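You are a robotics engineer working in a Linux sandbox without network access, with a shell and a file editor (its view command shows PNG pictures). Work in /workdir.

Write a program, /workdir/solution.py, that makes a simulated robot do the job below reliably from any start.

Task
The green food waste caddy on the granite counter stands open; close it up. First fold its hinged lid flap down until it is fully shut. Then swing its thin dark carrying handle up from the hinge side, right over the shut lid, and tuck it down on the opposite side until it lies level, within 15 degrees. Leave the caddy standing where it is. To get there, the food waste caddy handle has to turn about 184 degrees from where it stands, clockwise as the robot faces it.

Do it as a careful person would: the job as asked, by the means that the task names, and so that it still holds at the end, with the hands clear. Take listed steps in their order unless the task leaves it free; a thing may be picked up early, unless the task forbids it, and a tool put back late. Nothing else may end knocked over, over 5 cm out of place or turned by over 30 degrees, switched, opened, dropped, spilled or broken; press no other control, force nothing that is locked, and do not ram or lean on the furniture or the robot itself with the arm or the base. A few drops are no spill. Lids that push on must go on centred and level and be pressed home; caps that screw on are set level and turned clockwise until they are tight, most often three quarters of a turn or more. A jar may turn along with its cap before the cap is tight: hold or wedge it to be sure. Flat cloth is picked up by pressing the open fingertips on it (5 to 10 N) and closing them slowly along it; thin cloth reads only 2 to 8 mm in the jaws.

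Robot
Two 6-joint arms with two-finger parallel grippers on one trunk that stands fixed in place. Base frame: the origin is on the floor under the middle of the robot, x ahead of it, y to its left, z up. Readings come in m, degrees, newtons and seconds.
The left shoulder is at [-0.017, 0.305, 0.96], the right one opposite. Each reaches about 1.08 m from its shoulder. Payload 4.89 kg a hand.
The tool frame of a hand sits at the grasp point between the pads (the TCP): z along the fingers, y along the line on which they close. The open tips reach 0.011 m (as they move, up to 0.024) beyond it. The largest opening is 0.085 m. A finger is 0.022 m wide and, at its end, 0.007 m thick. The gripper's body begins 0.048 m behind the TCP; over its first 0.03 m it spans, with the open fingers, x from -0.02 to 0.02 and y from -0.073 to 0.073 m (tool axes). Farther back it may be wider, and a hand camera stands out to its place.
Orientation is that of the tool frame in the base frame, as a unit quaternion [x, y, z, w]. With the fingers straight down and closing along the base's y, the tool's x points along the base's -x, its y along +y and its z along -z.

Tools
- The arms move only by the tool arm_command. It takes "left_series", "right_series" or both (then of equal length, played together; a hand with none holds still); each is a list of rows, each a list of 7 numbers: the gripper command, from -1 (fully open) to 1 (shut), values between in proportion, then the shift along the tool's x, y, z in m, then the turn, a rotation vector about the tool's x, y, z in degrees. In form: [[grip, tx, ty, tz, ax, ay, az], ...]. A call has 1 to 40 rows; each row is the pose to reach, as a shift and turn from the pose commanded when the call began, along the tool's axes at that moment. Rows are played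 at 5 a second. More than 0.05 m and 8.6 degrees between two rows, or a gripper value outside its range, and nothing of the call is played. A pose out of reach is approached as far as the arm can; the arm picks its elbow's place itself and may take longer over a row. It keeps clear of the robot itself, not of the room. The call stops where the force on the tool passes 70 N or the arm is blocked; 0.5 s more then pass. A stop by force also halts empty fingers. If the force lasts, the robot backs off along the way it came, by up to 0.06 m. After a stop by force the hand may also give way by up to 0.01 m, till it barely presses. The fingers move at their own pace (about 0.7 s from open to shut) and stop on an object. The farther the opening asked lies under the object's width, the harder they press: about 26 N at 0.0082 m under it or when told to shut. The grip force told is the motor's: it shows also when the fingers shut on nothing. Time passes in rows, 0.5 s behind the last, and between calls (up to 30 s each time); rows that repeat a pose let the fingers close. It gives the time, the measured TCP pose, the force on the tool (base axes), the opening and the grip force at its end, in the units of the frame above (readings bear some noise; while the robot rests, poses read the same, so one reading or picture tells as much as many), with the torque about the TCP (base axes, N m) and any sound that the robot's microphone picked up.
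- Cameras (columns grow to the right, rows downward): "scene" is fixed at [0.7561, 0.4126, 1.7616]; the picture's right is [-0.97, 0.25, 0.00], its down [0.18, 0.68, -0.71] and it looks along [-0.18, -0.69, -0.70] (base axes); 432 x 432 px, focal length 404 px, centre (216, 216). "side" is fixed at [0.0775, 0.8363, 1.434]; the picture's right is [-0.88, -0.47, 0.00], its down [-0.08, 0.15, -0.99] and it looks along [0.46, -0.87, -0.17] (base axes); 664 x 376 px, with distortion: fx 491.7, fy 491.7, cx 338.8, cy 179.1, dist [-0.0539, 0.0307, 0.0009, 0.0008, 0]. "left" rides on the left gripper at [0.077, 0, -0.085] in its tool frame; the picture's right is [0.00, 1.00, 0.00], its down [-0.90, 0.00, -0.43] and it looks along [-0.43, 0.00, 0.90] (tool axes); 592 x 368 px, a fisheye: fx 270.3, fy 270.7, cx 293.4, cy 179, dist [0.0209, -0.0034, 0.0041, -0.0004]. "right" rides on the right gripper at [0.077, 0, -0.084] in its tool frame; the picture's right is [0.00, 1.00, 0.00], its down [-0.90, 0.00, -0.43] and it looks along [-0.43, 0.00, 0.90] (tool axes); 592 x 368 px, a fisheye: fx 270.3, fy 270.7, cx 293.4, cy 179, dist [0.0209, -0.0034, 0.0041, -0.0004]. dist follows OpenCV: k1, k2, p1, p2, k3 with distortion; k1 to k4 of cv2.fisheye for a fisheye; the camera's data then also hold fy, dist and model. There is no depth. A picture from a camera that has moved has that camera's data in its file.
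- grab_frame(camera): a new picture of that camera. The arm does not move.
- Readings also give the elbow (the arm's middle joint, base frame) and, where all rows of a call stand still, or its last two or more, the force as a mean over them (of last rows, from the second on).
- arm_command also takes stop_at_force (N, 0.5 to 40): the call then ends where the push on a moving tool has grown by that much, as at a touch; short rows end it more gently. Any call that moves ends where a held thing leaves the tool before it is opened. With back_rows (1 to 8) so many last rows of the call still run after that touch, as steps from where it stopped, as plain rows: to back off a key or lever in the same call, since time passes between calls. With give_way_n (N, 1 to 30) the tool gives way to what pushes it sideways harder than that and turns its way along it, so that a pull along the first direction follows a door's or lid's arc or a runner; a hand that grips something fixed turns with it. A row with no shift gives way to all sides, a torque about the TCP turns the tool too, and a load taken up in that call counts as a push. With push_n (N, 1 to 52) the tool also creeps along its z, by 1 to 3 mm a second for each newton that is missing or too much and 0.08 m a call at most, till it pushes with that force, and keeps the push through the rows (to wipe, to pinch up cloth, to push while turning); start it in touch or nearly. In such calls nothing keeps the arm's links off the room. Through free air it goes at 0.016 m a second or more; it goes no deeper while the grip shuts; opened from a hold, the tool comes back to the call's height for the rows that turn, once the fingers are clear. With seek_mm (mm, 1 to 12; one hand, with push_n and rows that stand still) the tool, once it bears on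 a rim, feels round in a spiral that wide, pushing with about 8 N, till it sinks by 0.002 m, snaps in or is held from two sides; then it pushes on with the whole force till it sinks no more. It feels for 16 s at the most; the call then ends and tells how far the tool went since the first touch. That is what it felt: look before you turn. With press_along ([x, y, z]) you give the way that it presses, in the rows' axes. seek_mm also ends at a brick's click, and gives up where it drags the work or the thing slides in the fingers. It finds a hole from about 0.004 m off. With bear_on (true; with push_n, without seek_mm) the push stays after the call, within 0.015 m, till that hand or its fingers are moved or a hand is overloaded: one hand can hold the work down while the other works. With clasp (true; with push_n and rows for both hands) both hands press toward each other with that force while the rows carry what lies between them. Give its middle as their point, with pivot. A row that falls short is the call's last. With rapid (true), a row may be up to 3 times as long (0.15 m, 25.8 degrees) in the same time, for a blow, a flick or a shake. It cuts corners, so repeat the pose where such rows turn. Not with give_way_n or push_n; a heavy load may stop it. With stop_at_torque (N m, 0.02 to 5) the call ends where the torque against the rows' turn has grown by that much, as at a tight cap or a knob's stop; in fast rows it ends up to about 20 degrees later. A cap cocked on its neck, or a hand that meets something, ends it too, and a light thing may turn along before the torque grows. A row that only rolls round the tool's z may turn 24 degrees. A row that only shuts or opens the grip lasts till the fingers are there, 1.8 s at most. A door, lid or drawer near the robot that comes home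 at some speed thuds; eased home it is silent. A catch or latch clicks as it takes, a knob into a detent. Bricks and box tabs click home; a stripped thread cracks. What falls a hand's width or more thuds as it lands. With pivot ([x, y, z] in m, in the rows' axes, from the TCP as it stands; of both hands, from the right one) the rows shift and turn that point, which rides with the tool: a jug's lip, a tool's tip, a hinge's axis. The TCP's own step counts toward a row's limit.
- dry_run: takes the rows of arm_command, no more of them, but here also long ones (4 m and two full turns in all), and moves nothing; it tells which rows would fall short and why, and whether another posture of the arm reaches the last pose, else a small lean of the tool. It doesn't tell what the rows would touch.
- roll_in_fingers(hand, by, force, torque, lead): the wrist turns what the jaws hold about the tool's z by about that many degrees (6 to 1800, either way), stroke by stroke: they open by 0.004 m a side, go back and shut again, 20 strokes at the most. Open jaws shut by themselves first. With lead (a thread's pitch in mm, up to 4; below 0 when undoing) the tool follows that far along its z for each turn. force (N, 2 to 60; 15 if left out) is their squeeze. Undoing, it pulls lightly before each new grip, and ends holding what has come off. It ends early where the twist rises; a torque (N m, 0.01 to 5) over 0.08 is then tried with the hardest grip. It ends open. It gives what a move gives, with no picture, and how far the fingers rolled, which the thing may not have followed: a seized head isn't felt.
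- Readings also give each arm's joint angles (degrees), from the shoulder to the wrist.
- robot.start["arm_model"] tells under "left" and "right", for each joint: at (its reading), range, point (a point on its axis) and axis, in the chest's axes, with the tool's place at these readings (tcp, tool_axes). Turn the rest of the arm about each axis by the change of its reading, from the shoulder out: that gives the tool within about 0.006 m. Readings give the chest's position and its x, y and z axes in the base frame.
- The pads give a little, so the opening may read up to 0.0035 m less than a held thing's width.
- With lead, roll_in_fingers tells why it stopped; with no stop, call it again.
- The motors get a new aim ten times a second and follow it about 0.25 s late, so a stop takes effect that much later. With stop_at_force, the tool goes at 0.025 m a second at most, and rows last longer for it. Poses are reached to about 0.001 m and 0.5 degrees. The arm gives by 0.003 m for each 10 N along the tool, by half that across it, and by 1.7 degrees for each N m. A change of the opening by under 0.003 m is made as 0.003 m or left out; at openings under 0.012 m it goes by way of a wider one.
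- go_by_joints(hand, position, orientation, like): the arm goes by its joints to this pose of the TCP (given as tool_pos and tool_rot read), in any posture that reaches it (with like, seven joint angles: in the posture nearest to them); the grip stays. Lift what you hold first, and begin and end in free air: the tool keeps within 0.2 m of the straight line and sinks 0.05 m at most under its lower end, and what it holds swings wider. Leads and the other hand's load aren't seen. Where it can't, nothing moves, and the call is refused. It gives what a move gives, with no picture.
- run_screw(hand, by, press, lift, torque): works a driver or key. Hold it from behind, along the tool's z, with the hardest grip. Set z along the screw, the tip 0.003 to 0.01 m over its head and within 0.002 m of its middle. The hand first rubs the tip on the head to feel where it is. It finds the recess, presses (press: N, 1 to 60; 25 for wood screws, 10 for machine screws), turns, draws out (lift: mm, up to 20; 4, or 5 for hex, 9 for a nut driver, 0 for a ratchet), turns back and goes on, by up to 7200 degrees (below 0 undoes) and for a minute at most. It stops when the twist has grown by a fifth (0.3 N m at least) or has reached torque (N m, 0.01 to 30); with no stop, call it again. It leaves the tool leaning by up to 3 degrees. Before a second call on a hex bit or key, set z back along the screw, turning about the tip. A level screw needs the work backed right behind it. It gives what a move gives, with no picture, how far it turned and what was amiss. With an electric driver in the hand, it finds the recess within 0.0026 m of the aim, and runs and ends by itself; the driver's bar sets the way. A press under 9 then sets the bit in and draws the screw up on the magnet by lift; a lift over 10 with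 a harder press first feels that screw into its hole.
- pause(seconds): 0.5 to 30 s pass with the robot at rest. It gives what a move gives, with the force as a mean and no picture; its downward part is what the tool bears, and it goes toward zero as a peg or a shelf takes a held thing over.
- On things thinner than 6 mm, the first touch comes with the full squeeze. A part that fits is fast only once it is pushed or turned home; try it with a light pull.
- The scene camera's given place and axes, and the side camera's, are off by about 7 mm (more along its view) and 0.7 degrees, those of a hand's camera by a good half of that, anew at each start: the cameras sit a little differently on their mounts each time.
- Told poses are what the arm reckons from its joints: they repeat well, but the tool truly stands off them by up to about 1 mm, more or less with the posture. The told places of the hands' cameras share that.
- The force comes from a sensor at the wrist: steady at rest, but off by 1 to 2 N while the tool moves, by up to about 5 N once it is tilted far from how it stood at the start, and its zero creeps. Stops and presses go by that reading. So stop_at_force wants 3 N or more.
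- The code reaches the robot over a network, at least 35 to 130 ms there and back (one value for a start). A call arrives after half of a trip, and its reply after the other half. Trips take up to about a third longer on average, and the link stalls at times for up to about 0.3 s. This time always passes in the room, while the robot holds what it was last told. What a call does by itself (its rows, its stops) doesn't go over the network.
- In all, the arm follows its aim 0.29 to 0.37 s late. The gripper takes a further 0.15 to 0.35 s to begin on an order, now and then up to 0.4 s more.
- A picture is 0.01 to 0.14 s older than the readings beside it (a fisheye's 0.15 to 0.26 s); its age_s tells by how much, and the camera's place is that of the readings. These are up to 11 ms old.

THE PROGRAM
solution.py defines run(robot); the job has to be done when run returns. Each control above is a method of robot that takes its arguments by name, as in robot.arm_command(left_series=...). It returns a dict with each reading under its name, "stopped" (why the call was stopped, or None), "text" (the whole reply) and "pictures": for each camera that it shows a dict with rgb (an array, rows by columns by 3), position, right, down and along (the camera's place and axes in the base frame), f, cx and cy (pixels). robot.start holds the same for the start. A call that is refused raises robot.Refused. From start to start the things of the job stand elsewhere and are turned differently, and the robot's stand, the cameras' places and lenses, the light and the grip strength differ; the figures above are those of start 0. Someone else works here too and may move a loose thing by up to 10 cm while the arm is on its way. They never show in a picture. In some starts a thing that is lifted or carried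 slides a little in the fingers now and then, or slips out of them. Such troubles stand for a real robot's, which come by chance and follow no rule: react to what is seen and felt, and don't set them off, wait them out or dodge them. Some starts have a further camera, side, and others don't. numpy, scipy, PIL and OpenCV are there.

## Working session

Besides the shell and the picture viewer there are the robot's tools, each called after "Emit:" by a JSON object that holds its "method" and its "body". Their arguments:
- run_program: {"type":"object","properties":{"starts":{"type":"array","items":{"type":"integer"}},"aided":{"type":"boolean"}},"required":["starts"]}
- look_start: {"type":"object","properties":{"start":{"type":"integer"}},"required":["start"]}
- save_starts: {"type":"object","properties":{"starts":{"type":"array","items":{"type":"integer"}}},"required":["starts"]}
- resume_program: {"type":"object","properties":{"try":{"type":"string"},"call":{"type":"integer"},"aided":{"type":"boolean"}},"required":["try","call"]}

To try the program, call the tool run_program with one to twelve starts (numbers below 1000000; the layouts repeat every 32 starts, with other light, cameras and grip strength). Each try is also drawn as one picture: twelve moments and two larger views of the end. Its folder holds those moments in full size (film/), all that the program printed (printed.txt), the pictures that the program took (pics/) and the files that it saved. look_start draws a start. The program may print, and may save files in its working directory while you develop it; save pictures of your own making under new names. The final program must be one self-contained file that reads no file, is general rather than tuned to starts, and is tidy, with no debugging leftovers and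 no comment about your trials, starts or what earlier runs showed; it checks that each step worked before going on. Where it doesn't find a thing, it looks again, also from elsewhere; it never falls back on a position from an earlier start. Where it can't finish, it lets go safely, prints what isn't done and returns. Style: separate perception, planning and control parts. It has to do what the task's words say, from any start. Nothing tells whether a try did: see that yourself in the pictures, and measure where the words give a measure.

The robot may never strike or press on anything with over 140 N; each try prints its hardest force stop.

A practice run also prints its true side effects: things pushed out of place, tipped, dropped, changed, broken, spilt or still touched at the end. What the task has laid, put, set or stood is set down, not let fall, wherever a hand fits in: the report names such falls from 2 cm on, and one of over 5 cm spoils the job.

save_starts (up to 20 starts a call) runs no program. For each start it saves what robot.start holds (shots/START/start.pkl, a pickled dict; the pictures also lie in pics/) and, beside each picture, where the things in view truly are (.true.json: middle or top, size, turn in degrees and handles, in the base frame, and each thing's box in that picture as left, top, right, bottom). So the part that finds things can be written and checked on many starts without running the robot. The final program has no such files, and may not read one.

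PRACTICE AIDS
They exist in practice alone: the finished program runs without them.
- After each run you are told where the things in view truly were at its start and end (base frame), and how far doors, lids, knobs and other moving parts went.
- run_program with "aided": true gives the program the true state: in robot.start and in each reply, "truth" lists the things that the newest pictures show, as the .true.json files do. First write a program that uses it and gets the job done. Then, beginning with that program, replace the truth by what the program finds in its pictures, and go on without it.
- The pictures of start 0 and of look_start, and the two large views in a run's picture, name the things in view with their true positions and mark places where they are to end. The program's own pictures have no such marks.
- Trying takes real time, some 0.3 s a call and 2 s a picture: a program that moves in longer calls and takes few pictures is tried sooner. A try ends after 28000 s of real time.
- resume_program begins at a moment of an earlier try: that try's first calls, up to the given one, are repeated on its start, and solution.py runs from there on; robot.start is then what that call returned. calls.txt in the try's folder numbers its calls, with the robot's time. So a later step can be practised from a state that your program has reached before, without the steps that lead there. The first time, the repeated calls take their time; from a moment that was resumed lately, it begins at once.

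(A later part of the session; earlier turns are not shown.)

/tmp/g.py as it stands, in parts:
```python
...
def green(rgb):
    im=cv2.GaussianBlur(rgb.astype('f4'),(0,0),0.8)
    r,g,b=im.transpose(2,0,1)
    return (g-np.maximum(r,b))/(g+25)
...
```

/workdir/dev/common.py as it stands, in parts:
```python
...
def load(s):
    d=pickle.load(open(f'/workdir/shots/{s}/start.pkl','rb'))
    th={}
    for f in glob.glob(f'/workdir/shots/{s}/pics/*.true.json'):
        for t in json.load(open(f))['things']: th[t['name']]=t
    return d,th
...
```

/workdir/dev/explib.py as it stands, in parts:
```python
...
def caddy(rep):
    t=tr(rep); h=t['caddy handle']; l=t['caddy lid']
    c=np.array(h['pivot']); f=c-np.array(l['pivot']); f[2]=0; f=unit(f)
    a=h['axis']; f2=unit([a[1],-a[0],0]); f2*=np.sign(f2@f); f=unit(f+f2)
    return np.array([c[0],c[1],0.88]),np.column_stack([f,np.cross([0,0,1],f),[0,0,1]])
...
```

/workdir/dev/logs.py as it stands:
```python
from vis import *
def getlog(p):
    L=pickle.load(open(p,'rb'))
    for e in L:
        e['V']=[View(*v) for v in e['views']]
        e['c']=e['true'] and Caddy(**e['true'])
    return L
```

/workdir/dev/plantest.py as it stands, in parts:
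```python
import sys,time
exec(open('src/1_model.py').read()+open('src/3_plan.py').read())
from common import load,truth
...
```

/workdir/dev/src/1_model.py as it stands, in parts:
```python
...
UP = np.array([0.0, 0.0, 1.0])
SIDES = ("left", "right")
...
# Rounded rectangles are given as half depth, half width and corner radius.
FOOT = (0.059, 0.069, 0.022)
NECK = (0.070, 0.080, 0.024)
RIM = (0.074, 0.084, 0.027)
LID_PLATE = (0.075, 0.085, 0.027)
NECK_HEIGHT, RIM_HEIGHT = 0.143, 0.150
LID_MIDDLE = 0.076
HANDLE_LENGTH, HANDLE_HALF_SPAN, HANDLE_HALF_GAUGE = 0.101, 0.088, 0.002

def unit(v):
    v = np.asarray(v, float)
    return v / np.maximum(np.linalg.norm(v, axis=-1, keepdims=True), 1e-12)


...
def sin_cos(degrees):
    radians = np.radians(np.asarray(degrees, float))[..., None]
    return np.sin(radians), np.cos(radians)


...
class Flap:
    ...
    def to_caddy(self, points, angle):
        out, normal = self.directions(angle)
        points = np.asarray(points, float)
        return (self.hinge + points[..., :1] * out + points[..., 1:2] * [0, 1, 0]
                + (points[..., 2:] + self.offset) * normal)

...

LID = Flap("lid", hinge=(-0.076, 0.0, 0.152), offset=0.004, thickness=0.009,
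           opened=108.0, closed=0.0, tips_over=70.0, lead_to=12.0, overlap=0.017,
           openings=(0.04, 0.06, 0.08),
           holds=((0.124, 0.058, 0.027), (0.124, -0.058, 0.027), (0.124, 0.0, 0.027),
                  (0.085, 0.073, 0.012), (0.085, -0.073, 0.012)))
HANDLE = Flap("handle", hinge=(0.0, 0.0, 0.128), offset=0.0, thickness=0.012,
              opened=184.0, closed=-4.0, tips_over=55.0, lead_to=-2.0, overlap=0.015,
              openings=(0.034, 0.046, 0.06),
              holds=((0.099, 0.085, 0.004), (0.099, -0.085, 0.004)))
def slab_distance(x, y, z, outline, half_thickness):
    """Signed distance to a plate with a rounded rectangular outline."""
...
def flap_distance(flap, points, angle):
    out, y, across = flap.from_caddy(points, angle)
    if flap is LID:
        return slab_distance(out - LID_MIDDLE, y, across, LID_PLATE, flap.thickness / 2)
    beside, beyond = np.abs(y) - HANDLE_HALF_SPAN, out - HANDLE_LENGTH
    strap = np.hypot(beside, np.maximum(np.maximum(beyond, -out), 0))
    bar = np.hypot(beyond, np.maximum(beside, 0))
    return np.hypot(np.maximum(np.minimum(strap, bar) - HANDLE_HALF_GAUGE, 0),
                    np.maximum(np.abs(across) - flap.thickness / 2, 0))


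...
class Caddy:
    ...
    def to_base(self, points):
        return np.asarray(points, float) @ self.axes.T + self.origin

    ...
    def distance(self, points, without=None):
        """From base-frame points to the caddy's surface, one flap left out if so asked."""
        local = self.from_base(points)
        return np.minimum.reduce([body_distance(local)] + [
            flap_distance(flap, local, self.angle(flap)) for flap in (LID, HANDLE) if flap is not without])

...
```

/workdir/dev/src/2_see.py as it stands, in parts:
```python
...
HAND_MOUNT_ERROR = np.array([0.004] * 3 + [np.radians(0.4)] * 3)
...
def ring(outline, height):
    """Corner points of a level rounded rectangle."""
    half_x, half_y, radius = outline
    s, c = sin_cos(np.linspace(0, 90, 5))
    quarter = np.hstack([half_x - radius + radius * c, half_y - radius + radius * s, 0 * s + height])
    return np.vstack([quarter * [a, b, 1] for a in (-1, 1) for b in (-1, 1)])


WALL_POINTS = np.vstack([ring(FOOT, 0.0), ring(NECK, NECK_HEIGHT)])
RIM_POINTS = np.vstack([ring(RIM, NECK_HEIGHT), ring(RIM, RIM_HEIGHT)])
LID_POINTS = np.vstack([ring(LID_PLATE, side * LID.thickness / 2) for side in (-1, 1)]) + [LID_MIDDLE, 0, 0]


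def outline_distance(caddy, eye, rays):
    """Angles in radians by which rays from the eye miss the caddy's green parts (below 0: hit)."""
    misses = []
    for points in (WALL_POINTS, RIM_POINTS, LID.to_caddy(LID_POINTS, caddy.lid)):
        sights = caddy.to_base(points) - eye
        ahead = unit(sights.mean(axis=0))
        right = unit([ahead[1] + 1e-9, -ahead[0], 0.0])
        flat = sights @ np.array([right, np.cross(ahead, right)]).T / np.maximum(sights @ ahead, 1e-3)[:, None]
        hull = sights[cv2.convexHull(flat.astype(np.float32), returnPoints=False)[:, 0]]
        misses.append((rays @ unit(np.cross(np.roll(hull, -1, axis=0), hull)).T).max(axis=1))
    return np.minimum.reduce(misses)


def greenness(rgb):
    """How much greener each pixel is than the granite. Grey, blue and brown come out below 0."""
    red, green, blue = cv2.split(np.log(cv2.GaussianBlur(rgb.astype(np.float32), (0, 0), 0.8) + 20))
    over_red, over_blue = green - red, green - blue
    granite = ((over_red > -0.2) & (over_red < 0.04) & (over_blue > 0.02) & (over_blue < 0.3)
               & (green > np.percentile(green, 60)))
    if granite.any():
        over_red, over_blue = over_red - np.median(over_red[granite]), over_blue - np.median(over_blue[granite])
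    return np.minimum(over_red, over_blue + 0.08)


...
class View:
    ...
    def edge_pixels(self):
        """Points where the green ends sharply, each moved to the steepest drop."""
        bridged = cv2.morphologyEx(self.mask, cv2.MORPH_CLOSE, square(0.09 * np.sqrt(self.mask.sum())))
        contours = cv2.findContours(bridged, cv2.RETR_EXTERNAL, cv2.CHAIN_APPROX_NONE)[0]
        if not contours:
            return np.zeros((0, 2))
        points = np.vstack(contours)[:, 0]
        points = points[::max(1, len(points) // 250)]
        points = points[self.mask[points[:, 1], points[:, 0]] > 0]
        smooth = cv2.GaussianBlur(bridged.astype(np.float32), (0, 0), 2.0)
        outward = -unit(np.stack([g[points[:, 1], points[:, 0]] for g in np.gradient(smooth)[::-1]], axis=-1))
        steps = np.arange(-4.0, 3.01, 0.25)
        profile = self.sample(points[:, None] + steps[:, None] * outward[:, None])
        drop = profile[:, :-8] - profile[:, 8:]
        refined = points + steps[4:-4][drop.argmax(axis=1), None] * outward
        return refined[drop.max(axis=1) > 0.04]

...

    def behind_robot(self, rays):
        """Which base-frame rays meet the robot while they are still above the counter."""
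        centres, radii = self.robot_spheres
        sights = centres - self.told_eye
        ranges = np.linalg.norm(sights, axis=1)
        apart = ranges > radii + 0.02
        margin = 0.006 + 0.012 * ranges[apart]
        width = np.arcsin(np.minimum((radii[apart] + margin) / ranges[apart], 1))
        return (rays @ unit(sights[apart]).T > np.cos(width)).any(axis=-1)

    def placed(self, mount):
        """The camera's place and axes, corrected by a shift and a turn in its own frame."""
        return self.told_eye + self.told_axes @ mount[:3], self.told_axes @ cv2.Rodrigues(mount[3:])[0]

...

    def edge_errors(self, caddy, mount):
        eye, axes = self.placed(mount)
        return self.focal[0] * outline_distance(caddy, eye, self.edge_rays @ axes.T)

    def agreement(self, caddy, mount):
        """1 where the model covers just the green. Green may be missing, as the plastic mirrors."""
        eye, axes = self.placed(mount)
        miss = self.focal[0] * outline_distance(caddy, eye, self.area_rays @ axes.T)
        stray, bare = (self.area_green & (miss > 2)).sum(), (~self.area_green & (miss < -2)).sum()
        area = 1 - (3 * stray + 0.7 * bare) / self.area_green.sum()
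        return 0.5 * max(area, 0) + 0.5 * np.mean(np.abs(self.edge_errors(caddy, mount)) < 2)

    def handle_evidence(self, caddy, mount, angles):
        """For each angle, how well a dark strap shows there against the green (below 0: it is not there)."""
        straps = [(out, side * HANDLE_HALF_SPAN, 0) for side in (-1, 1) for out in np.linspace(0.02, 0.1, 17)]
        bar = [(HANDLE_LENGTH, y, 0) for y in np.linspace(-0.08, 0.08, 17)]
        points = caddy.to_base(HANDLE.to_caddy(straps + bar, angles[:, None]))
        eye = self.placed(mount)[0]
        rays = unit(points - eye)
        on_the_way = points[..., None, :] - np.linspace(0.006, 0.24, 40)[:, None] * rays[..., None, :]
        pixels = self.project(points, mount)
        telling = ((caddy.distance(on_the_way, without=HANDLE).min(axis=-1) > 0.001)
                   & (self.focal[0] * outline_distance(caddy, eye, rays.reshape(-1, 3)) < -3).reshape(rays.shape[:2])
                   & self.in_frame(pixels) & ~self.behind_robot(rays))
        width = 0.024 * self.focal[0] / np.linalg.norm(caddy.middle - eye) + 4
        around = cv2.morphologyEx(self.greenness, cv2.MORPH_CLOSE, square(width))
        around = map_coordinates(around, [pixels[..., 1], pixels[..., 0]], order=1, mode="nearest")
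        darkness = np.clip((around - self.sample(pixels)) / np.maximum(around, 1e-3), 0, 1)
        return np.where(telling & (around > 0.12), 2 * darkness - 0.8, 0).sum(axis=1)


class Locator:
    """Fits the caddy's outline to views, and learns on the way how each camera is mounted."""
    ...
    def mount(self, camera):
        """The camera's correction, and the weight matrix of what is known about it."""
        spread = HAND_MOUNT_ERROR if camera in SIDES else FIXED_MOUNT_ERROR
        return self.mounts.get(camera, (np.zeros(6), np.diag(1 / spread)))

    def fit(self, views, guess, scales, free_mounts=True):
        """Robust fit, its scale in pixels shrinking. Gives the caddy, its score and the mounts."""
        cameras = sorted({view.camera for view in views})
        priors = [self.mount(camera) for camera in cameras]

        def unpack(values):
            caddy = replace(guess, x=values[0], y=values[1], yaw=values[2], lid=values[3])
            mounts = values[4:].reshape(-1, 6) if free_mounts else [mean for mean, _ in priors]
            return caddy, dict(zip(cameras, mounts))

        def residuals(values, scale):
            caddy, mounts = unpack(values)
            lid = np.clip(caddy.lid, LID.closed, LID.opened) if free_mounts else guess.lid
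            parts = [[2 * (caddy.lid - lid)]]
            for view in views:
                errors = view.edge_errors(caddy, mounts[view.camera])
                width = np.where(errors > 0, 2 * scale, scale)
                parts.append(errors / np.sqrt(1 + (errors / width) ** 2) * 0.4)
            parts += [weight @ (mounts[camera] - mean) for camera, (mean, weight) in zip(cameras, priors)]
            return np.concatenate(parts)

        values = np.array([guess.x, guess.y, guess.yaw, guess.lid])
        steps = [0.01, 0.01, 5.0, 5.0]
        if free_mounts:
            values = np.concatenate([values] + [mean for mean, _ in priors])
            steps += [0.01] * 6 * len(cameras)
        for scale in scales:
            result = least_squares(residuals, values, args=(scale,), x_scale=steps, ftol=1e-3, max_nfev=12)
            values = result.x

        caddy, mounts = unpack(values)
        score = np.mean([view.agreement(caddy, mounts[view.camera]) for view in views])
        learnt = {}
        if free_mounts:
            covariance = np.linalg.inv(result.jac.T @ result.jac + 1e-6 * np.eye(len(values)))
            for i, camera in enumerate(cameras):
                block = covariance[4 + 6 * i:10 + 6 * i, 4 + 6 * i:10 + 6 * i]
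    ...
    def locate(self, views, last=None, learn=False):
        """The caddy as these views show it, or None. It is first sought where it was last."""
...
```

View /tmp/m.png

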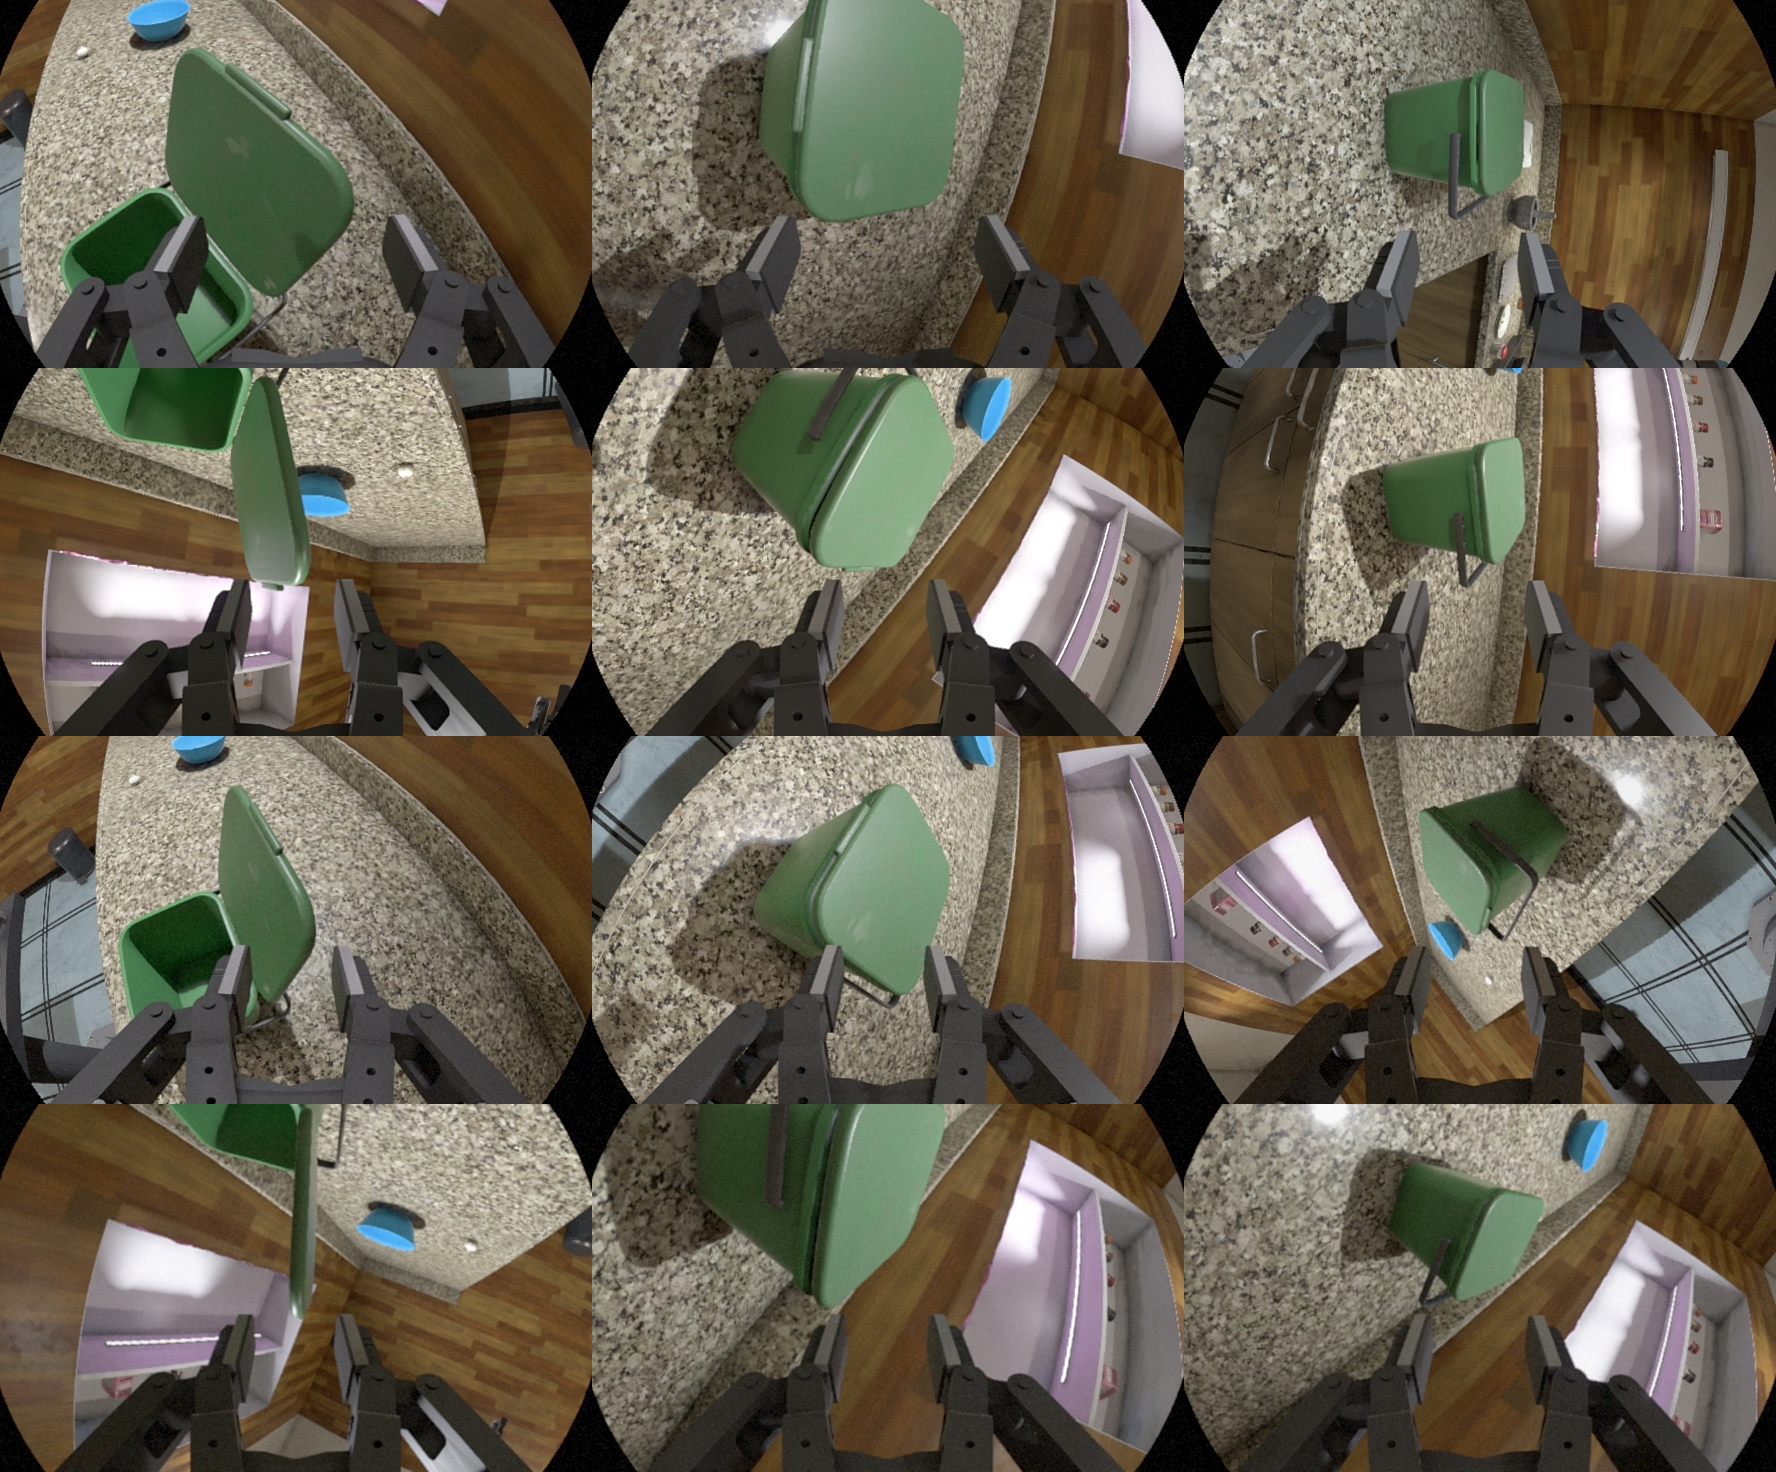

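```bash
cd /workdir/dev; cat > shape.py <<'E'
from logs import *
import sys,glob
from scipy.sparse import lil_matrix
runs=sorted(glob.glob('../runs/00[678]*/log.pkl'))
data=[]
for r,p in enumerate(runs):
    for e in getlog(p):
        if not e['c']: continue
        for v in e['V']:
            if v.shows_green and v.camera in SIDES: data.append((r,v,e['c']))
keys=sorted({(r,v.camera) for r,v,c in data}); print(len(data),keys)
P0=dict(fx=.0615,fy=.0695,fr=.03,nx=.070,ny=.080,nr=.03,nh=.144,rx=.0757,ry=.0865,rr=.033,rh=.151,lback=0,lfront=.152,ly=.086,lr=.032,lbot=.001,ltop=.0095,inset=.002,tf=.158,ty=.025,tb=.001,tt=.007,cx=.072,cy=.082,cr=.031,ch=.133,bias=0.0)
names=list(P0); p0=np.array(list(P0.values()))
def ring2(o,h,n=6):
    hx,hy,r=o; s,c=sin_cos(np.linspace(0,90,n)); q=np.hstack([hx-r+r*c,hy-r+r*s,0*s+h]); return np.vstack([q*[a,b,1] for a in(-1,1) for b in(-1,1)])
def parts(p):
    d=dict(zip(names,p)); g=lambda k:(d[k+'x'],d[k+'y'],d[k+'r'])
    W=np.vstack([ring2(g('f'),0),ring2(g('n'),d['nh'])]); R=np.vstack([ring2(g('r'),d['nh']),ring2(g('r'),d['rh'])])
    C=np.vstack([ring2(g('c'),d['ch']),ring2(g('c'),d['nh'])])
    h=(d['lfront']-d['lback'])/2; m=(d['lfront']+d['lback'])/2; i=d['inset']
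    Lp=np.vstack([ring2((h,d['ly'],d['lr']),d['lbot']),ring2((h,d['ly'],d['lr']),d['ltop']-abs(i)),ring2((h-i,d['ly']-i,d['lr']-i),d['ltop'])])+[m,0,-LID.offset]
    Tb=np.array([(a,b,c-LID.offset) for a in (.14,d['tf']) for b in (-d['ty'],d['ty']) for c in (d['tb'],d['tt'])])
    return W,R,C,Lp,Tb
def od(P,c,eye,rays):
    ms=[]
    for k,pts in enumerate(P):
        if k>2: pts=LID.to_caddy(pts,c.lid)
        s=c.to_base(pts)-eye; a=unit(s.mean(0)); r=unit([a[1]+1e-9,-a[0],0]); fl=s@np.array([r,np.cross(a,r)]).T/np.maximum(s@a,1e-3)[:,None]
        h=s[cv2.convexHull(fl.astype('f4'),returnPoints=False)[:,0]]
        ms.append((rays@unit(np.cross(np.roll(h,-1,0),h)).T).max(1))
    return np.minimum.reduce(ms)
def res(x,sc):
    p=x[:len(p0)]; M=dict(zip(keys,x[len(p0):].reshape(-1,6))); out=[(p-p0)/0.005]; P=parts(p)
    for r,v,c in data:
        eye,ax=v.placed(M[r,v.camera]); e=v.focal[0]*od(P,c,eye,v.edge_rays@ax.T)-p[-1]*100
        k=sc*max(1,0.3/np.linalg.norm(eye-c.middle))
        out.append(0.4*sc/k*e/np.sqrt(1+(e/k)**2))
    out+=[m/HAND_MOUNT_ERROR for m in M.values()]
    return np.concatenate(out)
x=np.r_[p0,np.zeros(6*len(keys))]
n=len(p0); rows=[]; o=n
for r,v,c in data: rows.append((o,o+len(v.edge_rays),keys.index((r,v.camera)))); o+=len(v.edge_rays)
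def jac(x,sc):
    f=res(x,sc); J=np.zeros((len(f),len(x))); h=2e-5
    for i in range(n): y=x.copy(); y[i]+=h; J[:,i]=(res(y,sc)-f)/h
    for j in range(6):
        y=x.copy(); y[n+j::6]+=h; d=(res(y,sc)-f)/h
        for a,b,k in rows: J[a:b,n+6*k+j]=d[a:b]
        for k in range(len(keys)): J[o+6*k+j,n+6*k+j]=d[o+6*k+j]
    return J
for sc in (5,2,1):
    R=least_squares(res,x,jac,args=(sc,),x_scale=0.005,max_nfev=14); x=R.x; print(sc,R.cost,dict(zip(names,(x[:len(p0)]*1000).round(1).tolist())),flush=True)
for k,m in zip(keys,x[len(p0):].reshape(-1,6)): print(k,(m[:3]*1000).round(1),np.degrees(m[3:]).round(2))
pickle.dump(([(runs[r],c) for r,c in keys],x[n:].reshape(-1,6)),open('shape.pkl','wb'))
E
time python3 shape.py
```

```text
119 [(0, 'right'), (1, 'right'), (2, 'right'), (3, 'left'), (4, 'left'), (4, 'right'), (5, 'right'), (6, 'left'), (7, 'right'), (8, 'right'), (9, 'right'), (10, 'left'), (11, 'left'), (12, 'left')]
5 5032.465578319125 {'fx': 61.2, 'fy': 70.1, 'fr': 27.7, 'nx': 68.1, 'ny': 79.6, 'nr': 23.7, 'nh': 143.4, 'rx': 75.9, 'ry': 86.9, 'rr': 34.0, 'rh': 150.9, 'lback': -0.5, 'lfront': 152.5, 'ly': 86.3, 'lr': 31.8, 'lbot': 0.9, 'ltop': 9.6, 'inset': 2.0, 'tf': 158.2, 'ty': 26.9, 'tb': 1.2, 'tt': 5.9, 'cx': 69.6, 'cy': 81.7, 'cr': 30.2, 'ch': 133.3, 'bias': -2.6}
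2 1722.4948686030762 {'fx': 61.6, 'fy': 70.2, 'fr': 28.6, 'nx': 68.1, 'ny': 79.8, 'nr': 23.1, 'nh': 143.7, 'rx': 76.0, 'ry': 87.0, 'rr': 34.6, 'rh': 151.1, 'lback': -0.5, 'lfront': 152.6, 'ly': 86.3, 'lr': 31.7, 'lbot': 0.9, 'ltop': 9.7, 'inset': 2.2, 'tf': 158.1, 'ty': 26.9, 'tb': 1.2, 'tt': 6.0, 'cx': 70.1, 'cy': 81.5, 'cr': 31.1, 'ch': 133.5, 'bias': -2.1}
1 773.9461775835574 {'fx': 61.7, 'fy': 70.1, 'fr': 29.3, 'nx': 68.1, 'ny': 80.7, 'nr': 24.4, 'nh': 143.8, 'rx': 75.9, 'ry': 86.8, 'rr': 34.3, 'rh': 151.2, 'lback': -0.5, 'lfront': 152.6, 'ly': 86.2, 'lr': 31.5, 'lbot': 1.0, 'ltop': 9.8, 'inset': 2.4, 'tf': 158.0, 'ty': 26.7, 'tb': 1.2, 'tt': 6.1, 'cx': 70.4, 'cy': 81.6, 'cr': 31.8, 'ch': 133.7, 'bias': -1.2}
(0, 'right') [ 5.2  0.9 -1. ] [-0.51 -0.25  0.25]
(1, 'right') [-6.1 -3.7  2. ] [0.25 0.17 0.25]
(2, 'right') [4.2 1.6 0.7] [ 0.95 -0.16  0.14]
(3, 'left') [-0.1  1.1 -1.7] [ 0.26  0.25 -0.16]
(4, 'left') [ 2.6 -7.5  7.4] [-0.02  0.22 -0.15]
(4, 'right') [-1.1  4.2  4.7] [0.44 0.02 0.2 ]
(5, 'right') [ 0.4 -0.7 -2.8] [-0.16  0.14 -0.08]
(6, 'left') [-0.2 -1.8  3.1] [-0.27  0.3   0.18]
(7, 'right') [3.3 0.1 3.8] [-0.25  0.34  0.01]
(8, 'right') [ 0.1 -1.3  3. ] [-0.65 -0.05 -0.13]
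(9, 'right') [-0.3 -0.6 -0.6] [-0.11 -0.23 -0.36]
(10, 'left') [ 1.4  0.5 -1.9] [-0.25  0.22  0.25]
(11, 'left') [ 2.3 -3.2 -6.8] [-0.74 -0.35  0.07]
(12, 'left') [-0.6  2.5  1.7] [ 0.19  0.04 -0.32]
real	1m49.913s
user	2m5.787s
sys	0m1.189s
```

```bash
cd /workdir/dev; cp -r src src_v1; cat > replay.py <<'E'
from logs import *
import sys,glob,time
drop=sys.argv[1].split(',') if len(sys.argv)>1 else []
E=[];S=[];slow=0;none=0
for p in sorted(glob.glob('../runs/00[678]*/log.pkl')):
    L=getlog(p); loc=Locator(); F=lambda e:[v for v in e['V'] if v.camera not in drop]
    c=loc.locate(F(L[0])) or L[0]['c']; cal=set(); prev=None; line=[]
    for e in L[1:]:
        t=e['c']; V=F(e); hand=V[-1].camera; c=replace(c,handle=t.handle,lid=c.lid if t.lid>50 else 0.)
        t0=time.process_time(); n=loc.locate(V,c); slow+=time.process_time()-t0>1
        if n is None: none+=1; line.append('NONE'); continue
        c=n
        if hand not in cal:
            if prev is None: prev=V; continue
            c=loc.locate(prev+V,c,learn=True); cal.add(hand); prev=None
        er=[1000*(c.x-t.x),1000*(c.y-t.y),wrap(c.yaw-t.yaw),c.lid-t.lid]; E.append(er)
        sc=V[-1].agreement(c,loc.mount(hand)[0]); S.append(sc)
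        line.append('%.0f/%.1f/%.1f/%.2f'%(np.hypot(*er[:2]),er[2],er[3],sc))
    print(p[8:-8],' '.join(line),flush=True)
E=np.array(E); print('rms',np.sqrt((E**2).mean(0)).round(2),'max',np.abs(E).max(0).round(1),'score min/mean',np.min(S).round(2),np.mean(S).round(2),'slow',slow,'none',none)
E
python3 replay.py | tail -1
python3 - <<'E'
import re
p='src/1_model.py'; s=open(p).read()
s=s.replace('''FOOT = (0.059, 0.069, 0.022)
NECK = (0.070, 0.080, 0.024)
RIM = (0.074, 0.084, 0.027)
LID_PLATE = (0.075, 0.085, 0.027)
NECK_HEIGHT, RIM_HEIGHT = 0.143, 0.150
LID_MIDDLE = 0.076
''','''FOOT = (0.0615, 0.070, 0.029)
NECK = (0.0685, 0.081, 0.026)
RIM = (0.076, 0.0868, 0.034)
LID_PLATE = (0.0763, 0.086, 0.032)
LID_TAB = (0.008, 0.027, 0.002)
NECK_HEIGHT, RIM_HEIGHT = 0.144, 0.151
LID_MIDDLE, TAB_MIDDLE, LID_BEVEL = 0.076, 0.150, 0.0024
''')
s=s.replace("offset=0.004, thickness=0.009","offset=0.0054, thickness=0.0088")
s=s.replace('''holds=((0.124, 0.058, 0.027), (0.124, -0.058, 0.027), (0.124, 0.0, 0.027),
                  (0.085, 0.073, 0.012), (0.085, -0.073, 0.012)))''','''holds=((0.120, 0.054, 0.032), (0.120, -0.054, 0.032), (0.131, 0.0, 0.027),
                  (0.085, 0.074, 0.012), (0.085, -0.074, 0.012)))''')
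s=s.replace('''        return slab_distance(out - LID_MIDDLE, y, across, LID_PLATE, flap.thickness / 2)
''','''        return np.minimum(slab_distance(out - LID_MIDDLE, y, across, LID_PLATE, flap.thickness / 2),
                          slab_distance(out - TAB_MIDDLE, y, across, LID_TAB, flap.thickness / 2))
''')
open(p,'w').write(s)
p='src/2_see.py'; s=open(p).read()
s=s.replace('''LID_POINTS = np.vstack([ring(LID_PLATE, side * LID.thickness / 2) for side in (-1, 1)]) + [LID_MIDDLE, 0, 0]
''','''LID_POINTS = np.vstack([ring(LID_PLATE, -LID.thickness / 2), ring(LID_PLATE, LID.thickness / 2 - LID_BEVEL),
                        ring(np.subtract(LID_PLATE, LID_BEVEL), LID.thickness / 2)]) + [LID_MIDDLE, 0, 0]
TAB_POINTS = np.vstack([ring(LID_TAB, -LID.thickness / 2), ring(LID_TAB, 0.0)]) + [TAB_MIDDLE, 0, 0]
HANDLE_POINTS = np.array([(out, side * HANDLE_HALF_SPAN, 0) for side in (-1, 1) for out in np.linspace(0, 0.1, 21)]
                         + [(HANDLE_LENGTH, y, 0) for y in np.linspace(-0.08, 0.08, 21)])
''')
s=s.replace('''    for points in (WALL_POINTS, RIM_POINTS, LID.to_caddy(LID_POINTS, caddy.lid)):''','''    for points in (WALL_POINTS, RIM_POINTS, LID.to_caddy(LID_POINTS, caddy.lid), LID.to_caddy(TAB_POINTS, caddy.lid)):''')
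open(p,'w').write(s)
E
python3 replay.py
```

```text
rms [3.19 2.53 0.72 0.58] max [6.6 7.3 2.  2.2] score min/mean 0.27 0.76 slow 9 none 0
006_start0 3/0.4/0.0/0.96 3/0.4/0.0/0.93 4/0.6/0.0/0.65 4/0.9/0.2/0.98 3/0.1/0.6/0.71 3/0.5/0.7/0.52 3/0.5/0.7/0.35 5/0.1/0.4/0.99
007_start12 1/0.1/-0.1/0.98 1/0.0/-0.0/0.75 1/0.1/-0.0/0.65 1/-0.8/0.2/0.92 2/-0.2/-0.1/0.84 0/0.2/0.2/0.79 0/-0.2/0.0/0.60 1/-1.0/0.4/0.97
007_start2 7/0.3/0.0/0.94 5/-0.0/0.0/0.81 5/0.0/0.0/0.67 5/-0.1/0.6/0.92 4/0.0/-0.6/0.66 4/-0.6/0.3/0.72 4/-0.1/1.3/0.65 8/0.0/0.7/0.98
007_start30 3/0.1/0.0/0.99 3/0.4/0.0/0.93 3/0.4/0.0/0.78 3/-0.4/1.8/0.90 2/-1.0/2.4/0.74 2/-0.7/2.3/0.66 2/-0.4/2.1/0.44 4/-0.4/1.6/0.96
007_start4 1/-0.8/0.0/0.96 2/-0.5/0.0/0.82 2/-0.3/0.0/0.68 1/-0.3/0.9/0.96 1/-0.0/0.2/0.83 0/0.4/0.0/0.99 1/0.8/0.0/0.59 1/1.5/0.0/0.43 1/0.2/0.0/0.97
008_start10 2/-0.3/0.0/0.91 2/-0.5/0.0/0.99 2/-0.4/-0.0/0.99 1/-0.0/0.2/0.98 1/-0.2/-0.0/0.84 1/-0.2/0.2/0.88 1/-1.0/0.3/0.69 1/-0.4/0.0/0.98
008_start17 1/0.1/-0.2/0.98 1/0.2/-0.1/0.99 0/0.2/0.0/0.95 0/0.4/0.6/0.97 1/-0.3/1.2/0.71 1/0.7/1.7/0.80 0/1.2/0.8/0.69 1/-0.3/1.1/0.98
008_start23 3/0.2/0.0/0.99 3/0.5/0.0/0.91 3/0.4/0.0/0.78 3/0.1/0.5/0.99 3/-0.3/1.3/0.72 3/0.1/1.6/0.70 3/-0.2/1.5/0.45 4/-0.0/0.7/0.91
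008_start26 2/-0.0/-0.7/0.94 2/-0.2/-0.4/0.91 2/-0.2/-0.2/0.91 2/-0.2/0.1/0.96 2/-0.3/-0.0/0.94 2/-0.1/0.0/0.77 1/0.1/0.0/0.61 2/0.1/0.3/0.90
008_start29 3/-0.2/-0.2/0.98 3/-0.1/-0.3/0.91 3/-0.1/-0.3/0.90 2/-1.0/0.1/0.93 2/-1.0/-0.2/0.91 2/-0.9/0.5/0.78 2/-0.4/0.2/0.55 2/-0.4/0.1/0.97
008_start31 1/-0.1/0.0/0.97 0/-0.0/0.0/0.88 1/0.1/0.0/0.73 2/1.7/0.9/0.96 1/-0.1/0.6/0.91 1/-0.2/0.9/0.63 1/0.7/0.7/0.39 1/0.7/0.5/0.98
008_start8 2/0.2/-0.3/0.98 3/0.2/-0.1/0.99 3/0.4/-0.2/0.96 3/0.1/-0.1/0.97 3/-0.5/0.2/0.91 2/-0.6/0.0/0.54 3/-1.1/0.0/0.35 4/0.1/0.0/0.98
008_start9 1/-0.4/-0.1/0.99 1/-0.3/0.0/0.92 1/-0.2/0.0/0.86 1/-0.0/-0.1/0.95 1/-0.2/0.2/0.96 1/-0.4/0.2/0.65 0/-1.4/0.3/0.43 0/-0.8/0.0/0.98
rms [1.97 1.55 0.51 0.66] max [4.9 5.8 1.7 2.4] score min/mean 0.35 0.83 slow 6 none 0
```

```bash
cd /workdir/dev; cat > t3.py <<'E'
from logs import *
import glob
tm=dict(zip(*pickle.load(open('shape.pkl','rb'))))
for p in sorted(glob.glob('../runs/00[678]*/log.pkl')):
    L=getlog(p); t=L[1]['c']; h=L[1]['V'][-1]; d=unit((t.origin-h.told_eye)*[1,1,0]); out=[]
    for V in (L[1]['V']+L[2]['V'],[L[1]['V'][-1],L[2]['V'][-1]],L[1]['V']+[L[2]['V'][-1],L[3]['V'][-1]],[L[i]['V'][-1] for i in (1,2,3)]):
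        loc=Locator(); c=loc.locate(V,t,learn=True); e=1000*(c.origin-t.origin); out.append('%5.1f %5.1f (%.1f)'%(e@d,e@np.cross(UP,d),c.lid-108))
    a,b=L[1]['V'][-1].told_axes,L[2]['V'][-1].told_axes
    m=loc.mount(h.camera)[0]
    bias=[np.median(v.edge_errors(t,tm[p,h.camera])) for v in (L[1]['V'][-1],L[2]['V'][-1])]
    print(p[8:-8].ljust(12),' | '.join(out),' gaze %.0f roll %.0f'%(np.degrees(np.arccos(a[:,2]@b[:,2])),np.degrees(np.arccos(a[:,0]@b[:,0]))),np.round(bias,2))
E
python3 t3.py
```

```text
006_start0     3.0   1.5 (0.0) |   3.1   1.5 (0.0) |   2.5   1.2 (0.0) |   2.6   1.2 (0.0)  gaze 25 roll 153 [-0.34 -0.28]
007_start12    0.4   0.5 (-0.1) |   0.4   0.4 (0.0) |   0.6   0.6 (0.0) |   0.6   0.6 (0.0)  gaze 20 roll 154 [-0.52 -0.04]
007_start2     5.7  -3.5 (0.0) |   5.4  -3.5 (0.0) |   4.0  -3.3 (0.0) |   3.6  -3.3 (0.0)  gaze 11 roll 166 [-0.74  1.06]
007_start30    3.0  -0.7 (0.0) |   3.0  -0.8 (0.0) |   2.4  -0.6 (0.0) |   2.4  -0.6 (0.0)  gaze 27 roll 150 [0.15 0.22]
007_start4     0.1   0.9 (0.0) |   0.0   0.9 (0.0) |  -0.1   0.7 (0.0) |  -0.1   0.7 (0.0)  gaze 119 roll 116 [ 0.17 -0.45]
008_start10    1.8  -0.1 (0.0) |   1.9  -0.1 (0.0) |   1.0  -0.3 (0.0) |   1.3  -0.1 (0.0)  gaze 48 roll 162 [-0.38 -0.46]
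008_start17    0.2  -0.6 (-0.2) |   0.2  -0.4 (0.0) |   0.3  -0.4 (0.0) |   0.3  -0.4 (0.0)  gaze 29 roll 153 [-0.01  0.12]
008_start23    2.3  -2.3 (0.0) |   2.3  -2.4 (0.0) |   2.2  -2.2 (0.0) |   2.2  -2.2 (0.0)  gaze 24 roll 155 [-0.17  0.05]
008_start26   -0.3   2.1 (-0.7) |  -0.2   2.0 (-0.5) |  -0.3   1.8 (-0.4) |   0.0   1.6 (-0.2)  gaze 39 roll 150 [-0.56 -0.94]
008_start29    2.8  -0.5 (-0.2) |   2.7  -0.4 (-0.4) |   2.8  -0.2 (-0.4) |   2.8  -0.2 (-0.5)  gaze 25 roll 153 [-0.47 -0.24]
008_start31   -0.6   0.5 (0.0) |  -0.6   0.5 (0.0) |   0.1   0.3 (0.0) |   0.1   0.3 (0.0)  gaze 49 roll 167 [-0.22 -0.08]
008_start8     2.2   1.0 (-0.3) |   2.4   0.7 (0.0) |   2.1   0.8 (0.0) |   2.1   0.8 (0.0)  gaze 24 roll 152 [ 0.05 -0.24]
008_start9    -0.6  -0.2 (-0.1) |  -0.5  -0.2 (0.0) |  -0.6  -0.3 (0.0) |  -0.6  -0.4 (0.0)  gaze 14 roll 161 [0.1  0.01]
```

```bash
cd /workdir/dev; python3 - <<'E'
p='src/2_see.py'; s=open(p).read()
old=s[s.index('    def behind_robot'):s.index('    def placed')]
s=s.replace(old,'''    def behind_robot(self, rays):
        return meets_spheres(self.told_eye, rays, *self.robot_spheres)

''')
s=s.replace('''def greenness(rgb):''','''def meets_spheres(eye, rays, centres, radii):
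    """Which rays from the eye meet one of the spheres, or pass it narrowly."""
    sights = centres - eye
    ranges = np.linalg.norm(sights, axis=1)
    apart = ranges > radii + 0.02
    width = np.arcsin(np.minimum((radii + 0.006 + 0.012 * ranges)[apart] / ranges[apart], 1))
    return (rays @ unit(sights[apart]).T > np.cos(width)).any(axis=-1)


def greenness(rgb):''')
old=s[s.index('    def edge_errors'):s.index('    def handle_evidence')]
s=s.replace(old,'''    def grain(self, caddy):
        """The angle by which an outline is uncertain: a pixel, or from close by the model's own error."""
        return max(1 / self.focal[0], 0.001 / (abs(caddy.distance(self.told_eye)) + 0.03))

    def misses(self, rays, caddy, mount):
        eye, axes = self.placed(mount)
        return outline_distance(caddy, eye, rays @ axes.T)

    def clear_of_handle(self, rays, caddy, mount):
        eye, axes = self.placed(mount)
        handle = caddy.to_base(HANDLE.to_caddy(HANDLE_POINTS, caddy.handle))
        return ~meets_spheres(eye, rays @ axes.T, handle, np.full(len(handle), HANDLE_HALF_GAUGE))

    def agreement(self, caddy, mount):
        """1 where the model covers just the green. Green may be missing, as the plastic mirrors."""
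        tolerance = 2 * self.grain(caddy)
        miss, telling = self.misses(self.area_rays, caddy, mount), self.clear_of_handle(self.area_rays, caddy, mount)
        stray = (telling & self.area_green & (miss > tolerance)).sum()
        bare = (telling & ~self.area_green & (miss < -tolerance)).sum()
        area = 1 - (3 * stray + 0.7 * bare) / self.area_green.sum()
        edges = self.edge_rays[self.clear_of_handle(self.edge_rays, caddy, mount)]
        matched = (np.abs(self.misses(edges, caddy, mount)) < tolerance).sum()
        return 0.5 * max(area, 0) + 0.5 * matched / max(len(edges), 1)

''')
s=s.replace('''        straps = [(out, side * HANDLE_HALF_SPAN, 0) for side in (-1, 1) for out in np.linspace(0.02, 0.1, 17)]
        bar = [(HANDLE_LENGTH, y, 0) for y in np.linspace(-0.08, 0.08, 17)]
        points = caddy.to_base(HANDLE.to_caddy(straps + bar, angles[:, None]))
''','''        points = caddy.to_base(HANDLE.to_caddy(HANDLE_POINTS[HANDLE_POINTS[:, 0] >= 0.02], angles[:, None]))
''')
s=s.replace('''        priors = [self.mount(camera) for camera in cameras]

''','''        priors = [self.mount(camera) for camera in cameras]
        grains = [view.grain(guess) for view in views]

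''')
s=s.replace('''            for view in views:
                errors = view.edge_errors(caddy, mounts[view.camera])
''','''            for view, rays, grain in zip(views, edges, grains):
                errors = view.misses(rays, caddy, mounts[view.camera]) / grain
''')
s=s.replace('''        def residuals(values, scale):''','''        def residuals(values, edges, scale):''')
s=s.replace('''            result = least_squares(residuals, values, args=(scale,), x_scale=steps, ftol=1e-3, max_nfev=12)
''','''            caddy, mounts = unpack(values)
            edges = [view.edge_rays[view.clear_of_handle(view.edge_rays, caddy, mounts[view.camera])]
                     if free_mounts else view.edge_rays for view in views]
            result = least_squares(residuals, values, args=(edges, scale), x_scale=steps, ftol=1e-3, max_nfev=12)
''')
s=s.replace("its scale in pixels shrinking","at ever finer scales")
s=s.replace("refined = points + steps[4:-4][drop.argmax(axis=1), None] * outward","refined = points + steps[5:-3][drop.argmax(axis=1), None] * outward")
open(p,'w').write(s)
E
(python3 replay.py > /tmp/a.txt &  python3 replay.py side,scene > /tmp/b.txt; wait); cat /tmp/a.txt /tmp/b.txt
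```

```text
006_start0 3/0.3/-0.1/0.97 4/0.4/0.0/0.98 4/0.5/0.0/0.88 4/0.9/0.2/1.00 3/0.1/0.5/0.91 2/0.6/0.9/0.94 3/0.8/0.8/0.95 5/0.4/0.6/1.00
007_start12 1/-0.1/-0.3/1.00 1/0.0/-0.1/0.90 1/-0.1/-0.0/0.92 1/-0.6/0.3/1.00 2/-0.5/-0.3/0.97 1/-0.4/0.2/0.94 0/-0.0/0.0/0.85 1/-0.9/0.5/0.98
007_start2 7/0.4/0.0/0.96 5/0.1/0.0/0.83 5/0.1/0.0/0.71 6/0.4/0.7/0.96 4/-0.1/-0.6/0.77 4/-0.4/0.5/0.88 5/-0.0/1.2/0.90 7/-0.0/0.8/0.99
007_start30 3/0.3/-0.1/1.00 3/0.4/0.0/1.00 3/0.5/0.0/0.99 3/-0.1/1.9/0.94 3/-0.8/2.4/0.93 2/-0.2/2.4/0.89 2/-0.6/2.4/0.81 4/-0.3/1.8/0.97
007_start4 1/-0.8/0.0/0.97 2/-0.4/0.0/0.93 2/-0.4/0.0/0.81 1/-0.5/0.9/0.96 0/-0.1/0.1/0.99 1/0.2/0.0/0.99 1/0.6/0.0/0.95 1/0.8/0.0/0.68 1/0.3/0.0/0.98
008_start10 2/-0.1/0.0/0.94 2/-0.3/-0.1/1.00 2/-0.3/-0.1/1.00 0/0.0/0.2/0.99 1/-0.2/-0.1/0.99 1/0.2/0.1/0.99 1/-0.1/0.1/1.00 1/-0.1/0.0/1.00
008_start17 1/0.3/-0.3/0.99 1/0.3/-0.1/1.00 1/0.2/0.0/0.99 2/0.3/0.6/1.00 2/-0.1/1.1/0.89 2/0.8/1.9/1.00 1/1.4/1.4/0.96 1/-0.3/1.2/1.00
008_start23 3/0.3/0.0/1.00 3/0.5/0.0/1.00 4/0.4/0.0/0.98 3/0.2/0.6/1.00 3/-0.2/1.5/0.91 4/0.1/1.8/0.86 5/0.6/1.8/0.80 4/-0.1/0.8/1.00
008_start26 2/-0.2/-0.8/0.95 2/-0.3/-0.6/0.97 2/-0.3/-0.6/0.94 2/-0.3/0.1/0.99 2/-0.2/-0.1/0.99 2/-0.2/0.0/1.00 2/-0.0/0.0/0.96 2/0.1/0.4/0.90
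008_start29 3/-0.3/-0.3/1.00 3/-0.1/-0.3/0.93 3/-0.1/-0.2/0.94 2/-0.9/0.1/1.00 3/-1.6/-0.2/1.00 2/-1.5/0.6/0.99 2/-1.2/0.4/0.96 2/-0.4/0.0/0.98
008_start31 1/0.1/-0.0/0.98 0/0.1/0.0/0.97 0/0.1/0.0/0.92 2/1.2/0.8/0.99 1/0.0/0.7/0.99 0/0.2/0.9/1.00 0/0.8/0.7/0.68 1/0.5/0.6/0.99
008_start8 3/0.0/-0.3/0.99 3/0.1/-0.2/1.00 3/0.2/-0.1/1.00 3/0.2/-0.1/1.00 3/-0.3/0.3/1.00 2/-0.4/0.1/0.81 3/-0.5/0.1/0.86 4/0.4/0.0/0.99
008_start9 1/-0.5/-0.1/1.00 1/-0.3/0.0/0.96 1/-0.4/0.0/1.00 1/-0.1/-0.1/0.99 1/-0.9/0.4/1.00 1/-0.3/0.2/0.99 0/-1.0/0.3/0.95 1/-0.7/0.0/0.99
rms [2.13 1.6  0.5  0.72] max [4.7 5.7 1.6 2.4] score min/mean 0.68 0.95 slow 0 none 0
006_start0 4/0.2/0.0/0.97 6/0.1/0.0/0.98 5/0.4/0.0/0.88 5/1.2/0.5/1.00 1/-0.0/-0.6/0.92 3/0.5/0.0/1.00 23/-9.4/0.0/0.81 6/0.3/0.7/1.00
007_start12 1/0.1/0.0/1.00 5/-0.2/0.0/0.90 3/-0.3/0.0/0.91 1/-0.7/0.2/1.00 2/0.6/-0.8/0.97 1/-0.0/0.0/0.96 10/0.1/0.0/0.98 1/-0.5/0.5/0.98
007_start2 6/-0.2/0.0/0.98 2/-0.9/0.0/1.00 2/-1.0/0.0/0.99 4/-0.0/1.1/1.00 2/0.1/-1.1/0.98 3/-1.2/0.3/0.95 5/1.4/1.5/0.97 7/-0.7/0.8/1.00
007_start30 3/0.6/0.0/1.00 6/1.0/0.0/1.00 5/0.9/0.0/1.00 4/-0.4/0.7/0.99 3/0.2/0.0/1.00 2/-0.4/0.0/0.88 19/4.9/0.0/0.97 5/0.0/0.4/0.99
007_start4 1/-1.0/0.0/0.97 4/-0.6/0.0/1.00 5/-0.3/0.0/1.00 2/-0.6/0.4/0.96 2/-0.4/-0.8/0.99 1/0.1/0.0/0.99 3/-0.2/0.0/1.00 4/0.3/0.0/0.79 2/-0.4/0.0/0.99
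008_start10 2/-0.6/0.0/0.94 2/-0.8/-0.1/1.00 2/-0.7/-0.1/1.00 1/0.1/0.6/0.99 2/-0.4/-1.0/1.00 2/-0.8/2.9/0.99 1/-0.6/0.0/1.00 1/-0.5/0.0/1.00
008_start17 1/0.4/0.0/0.99 3/0.8/0.0/1.00 2/0.7/0.0/0.99 1/0.2/0.5/1.00 2/-0.5/0.0/1.00 3/-0.4/1.2/1.00 7/-2.2/0.3/1.00 2/-0.8/1.0/1.00
008_start23 4/0.6/0.0/1.00 5/0.9/0.0/1.00 3/0.7/0.0/1.00 3/-0.1/0.4/1.00 3/-0.3/-0.5/1.00 3/-0.0/0.0/0.87 15/2.1/0.0/1.00 5/0.1/0.6/1.00
008_start26 2/0.0/-0.6/0.95 2/-0.2/0.0/0.98 1/0.0/0.0/0.94 1/0.2/0.3/0.98 2/-0.2/-0.3/0.99 2/0.6/1.2/1.00 7/-1.7/0.0/0.98 2/0.5/0.4/0.90
008_start29 3/-0.5/-0.7/1.00 7/0.1/-0.6/0.93 4/0.0/-0.4/0.94 2/-1.5/-0.1/1.00 3/-0.9/-0.7/1.00 2/-0.4/0.0/1.00 1/1.1/0.0/0.98 2/-0.3/0.0/0.98
008_start31 1/0.2/0.0/0.98 0/0.1/0.0/0.99 1/0.3/0.0/1.00 3/1.3/1.3/0.98 2/-0.2/0.4/0.99 1/-1.2/93.4/0.95 172/-28.5/21.7/0.80 1/0.8/0.4/0.99
008_start8 3/0.3/0.0/0.99 6/0.1/0.0/1.00 5/0.3/0.0/1.00 4/0.7/0.1/1.00 3/-0.2/0.2/1.00 3/-0.9/0.0/0.99 13/1.1/0.0/0.81 4/0.8/0.0/0.99
008_start9 0/-0.8/0.0/1.00 1/-0.4/0.0/0.96 1/-0.2/0.0/0.99 0/0.6/-0.7/1.00 1/-0.0/-0.1/1.00 2/-0.4/0.0/1.00 14/-6.1/0.0/0.99 0/0.9/0.0/0.99
rms [10.75 13.82  3.1   9.37] max [102.4 138.1  28.5  93.4] score min/mean 0.79 0.97 slow 0 none 0
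```

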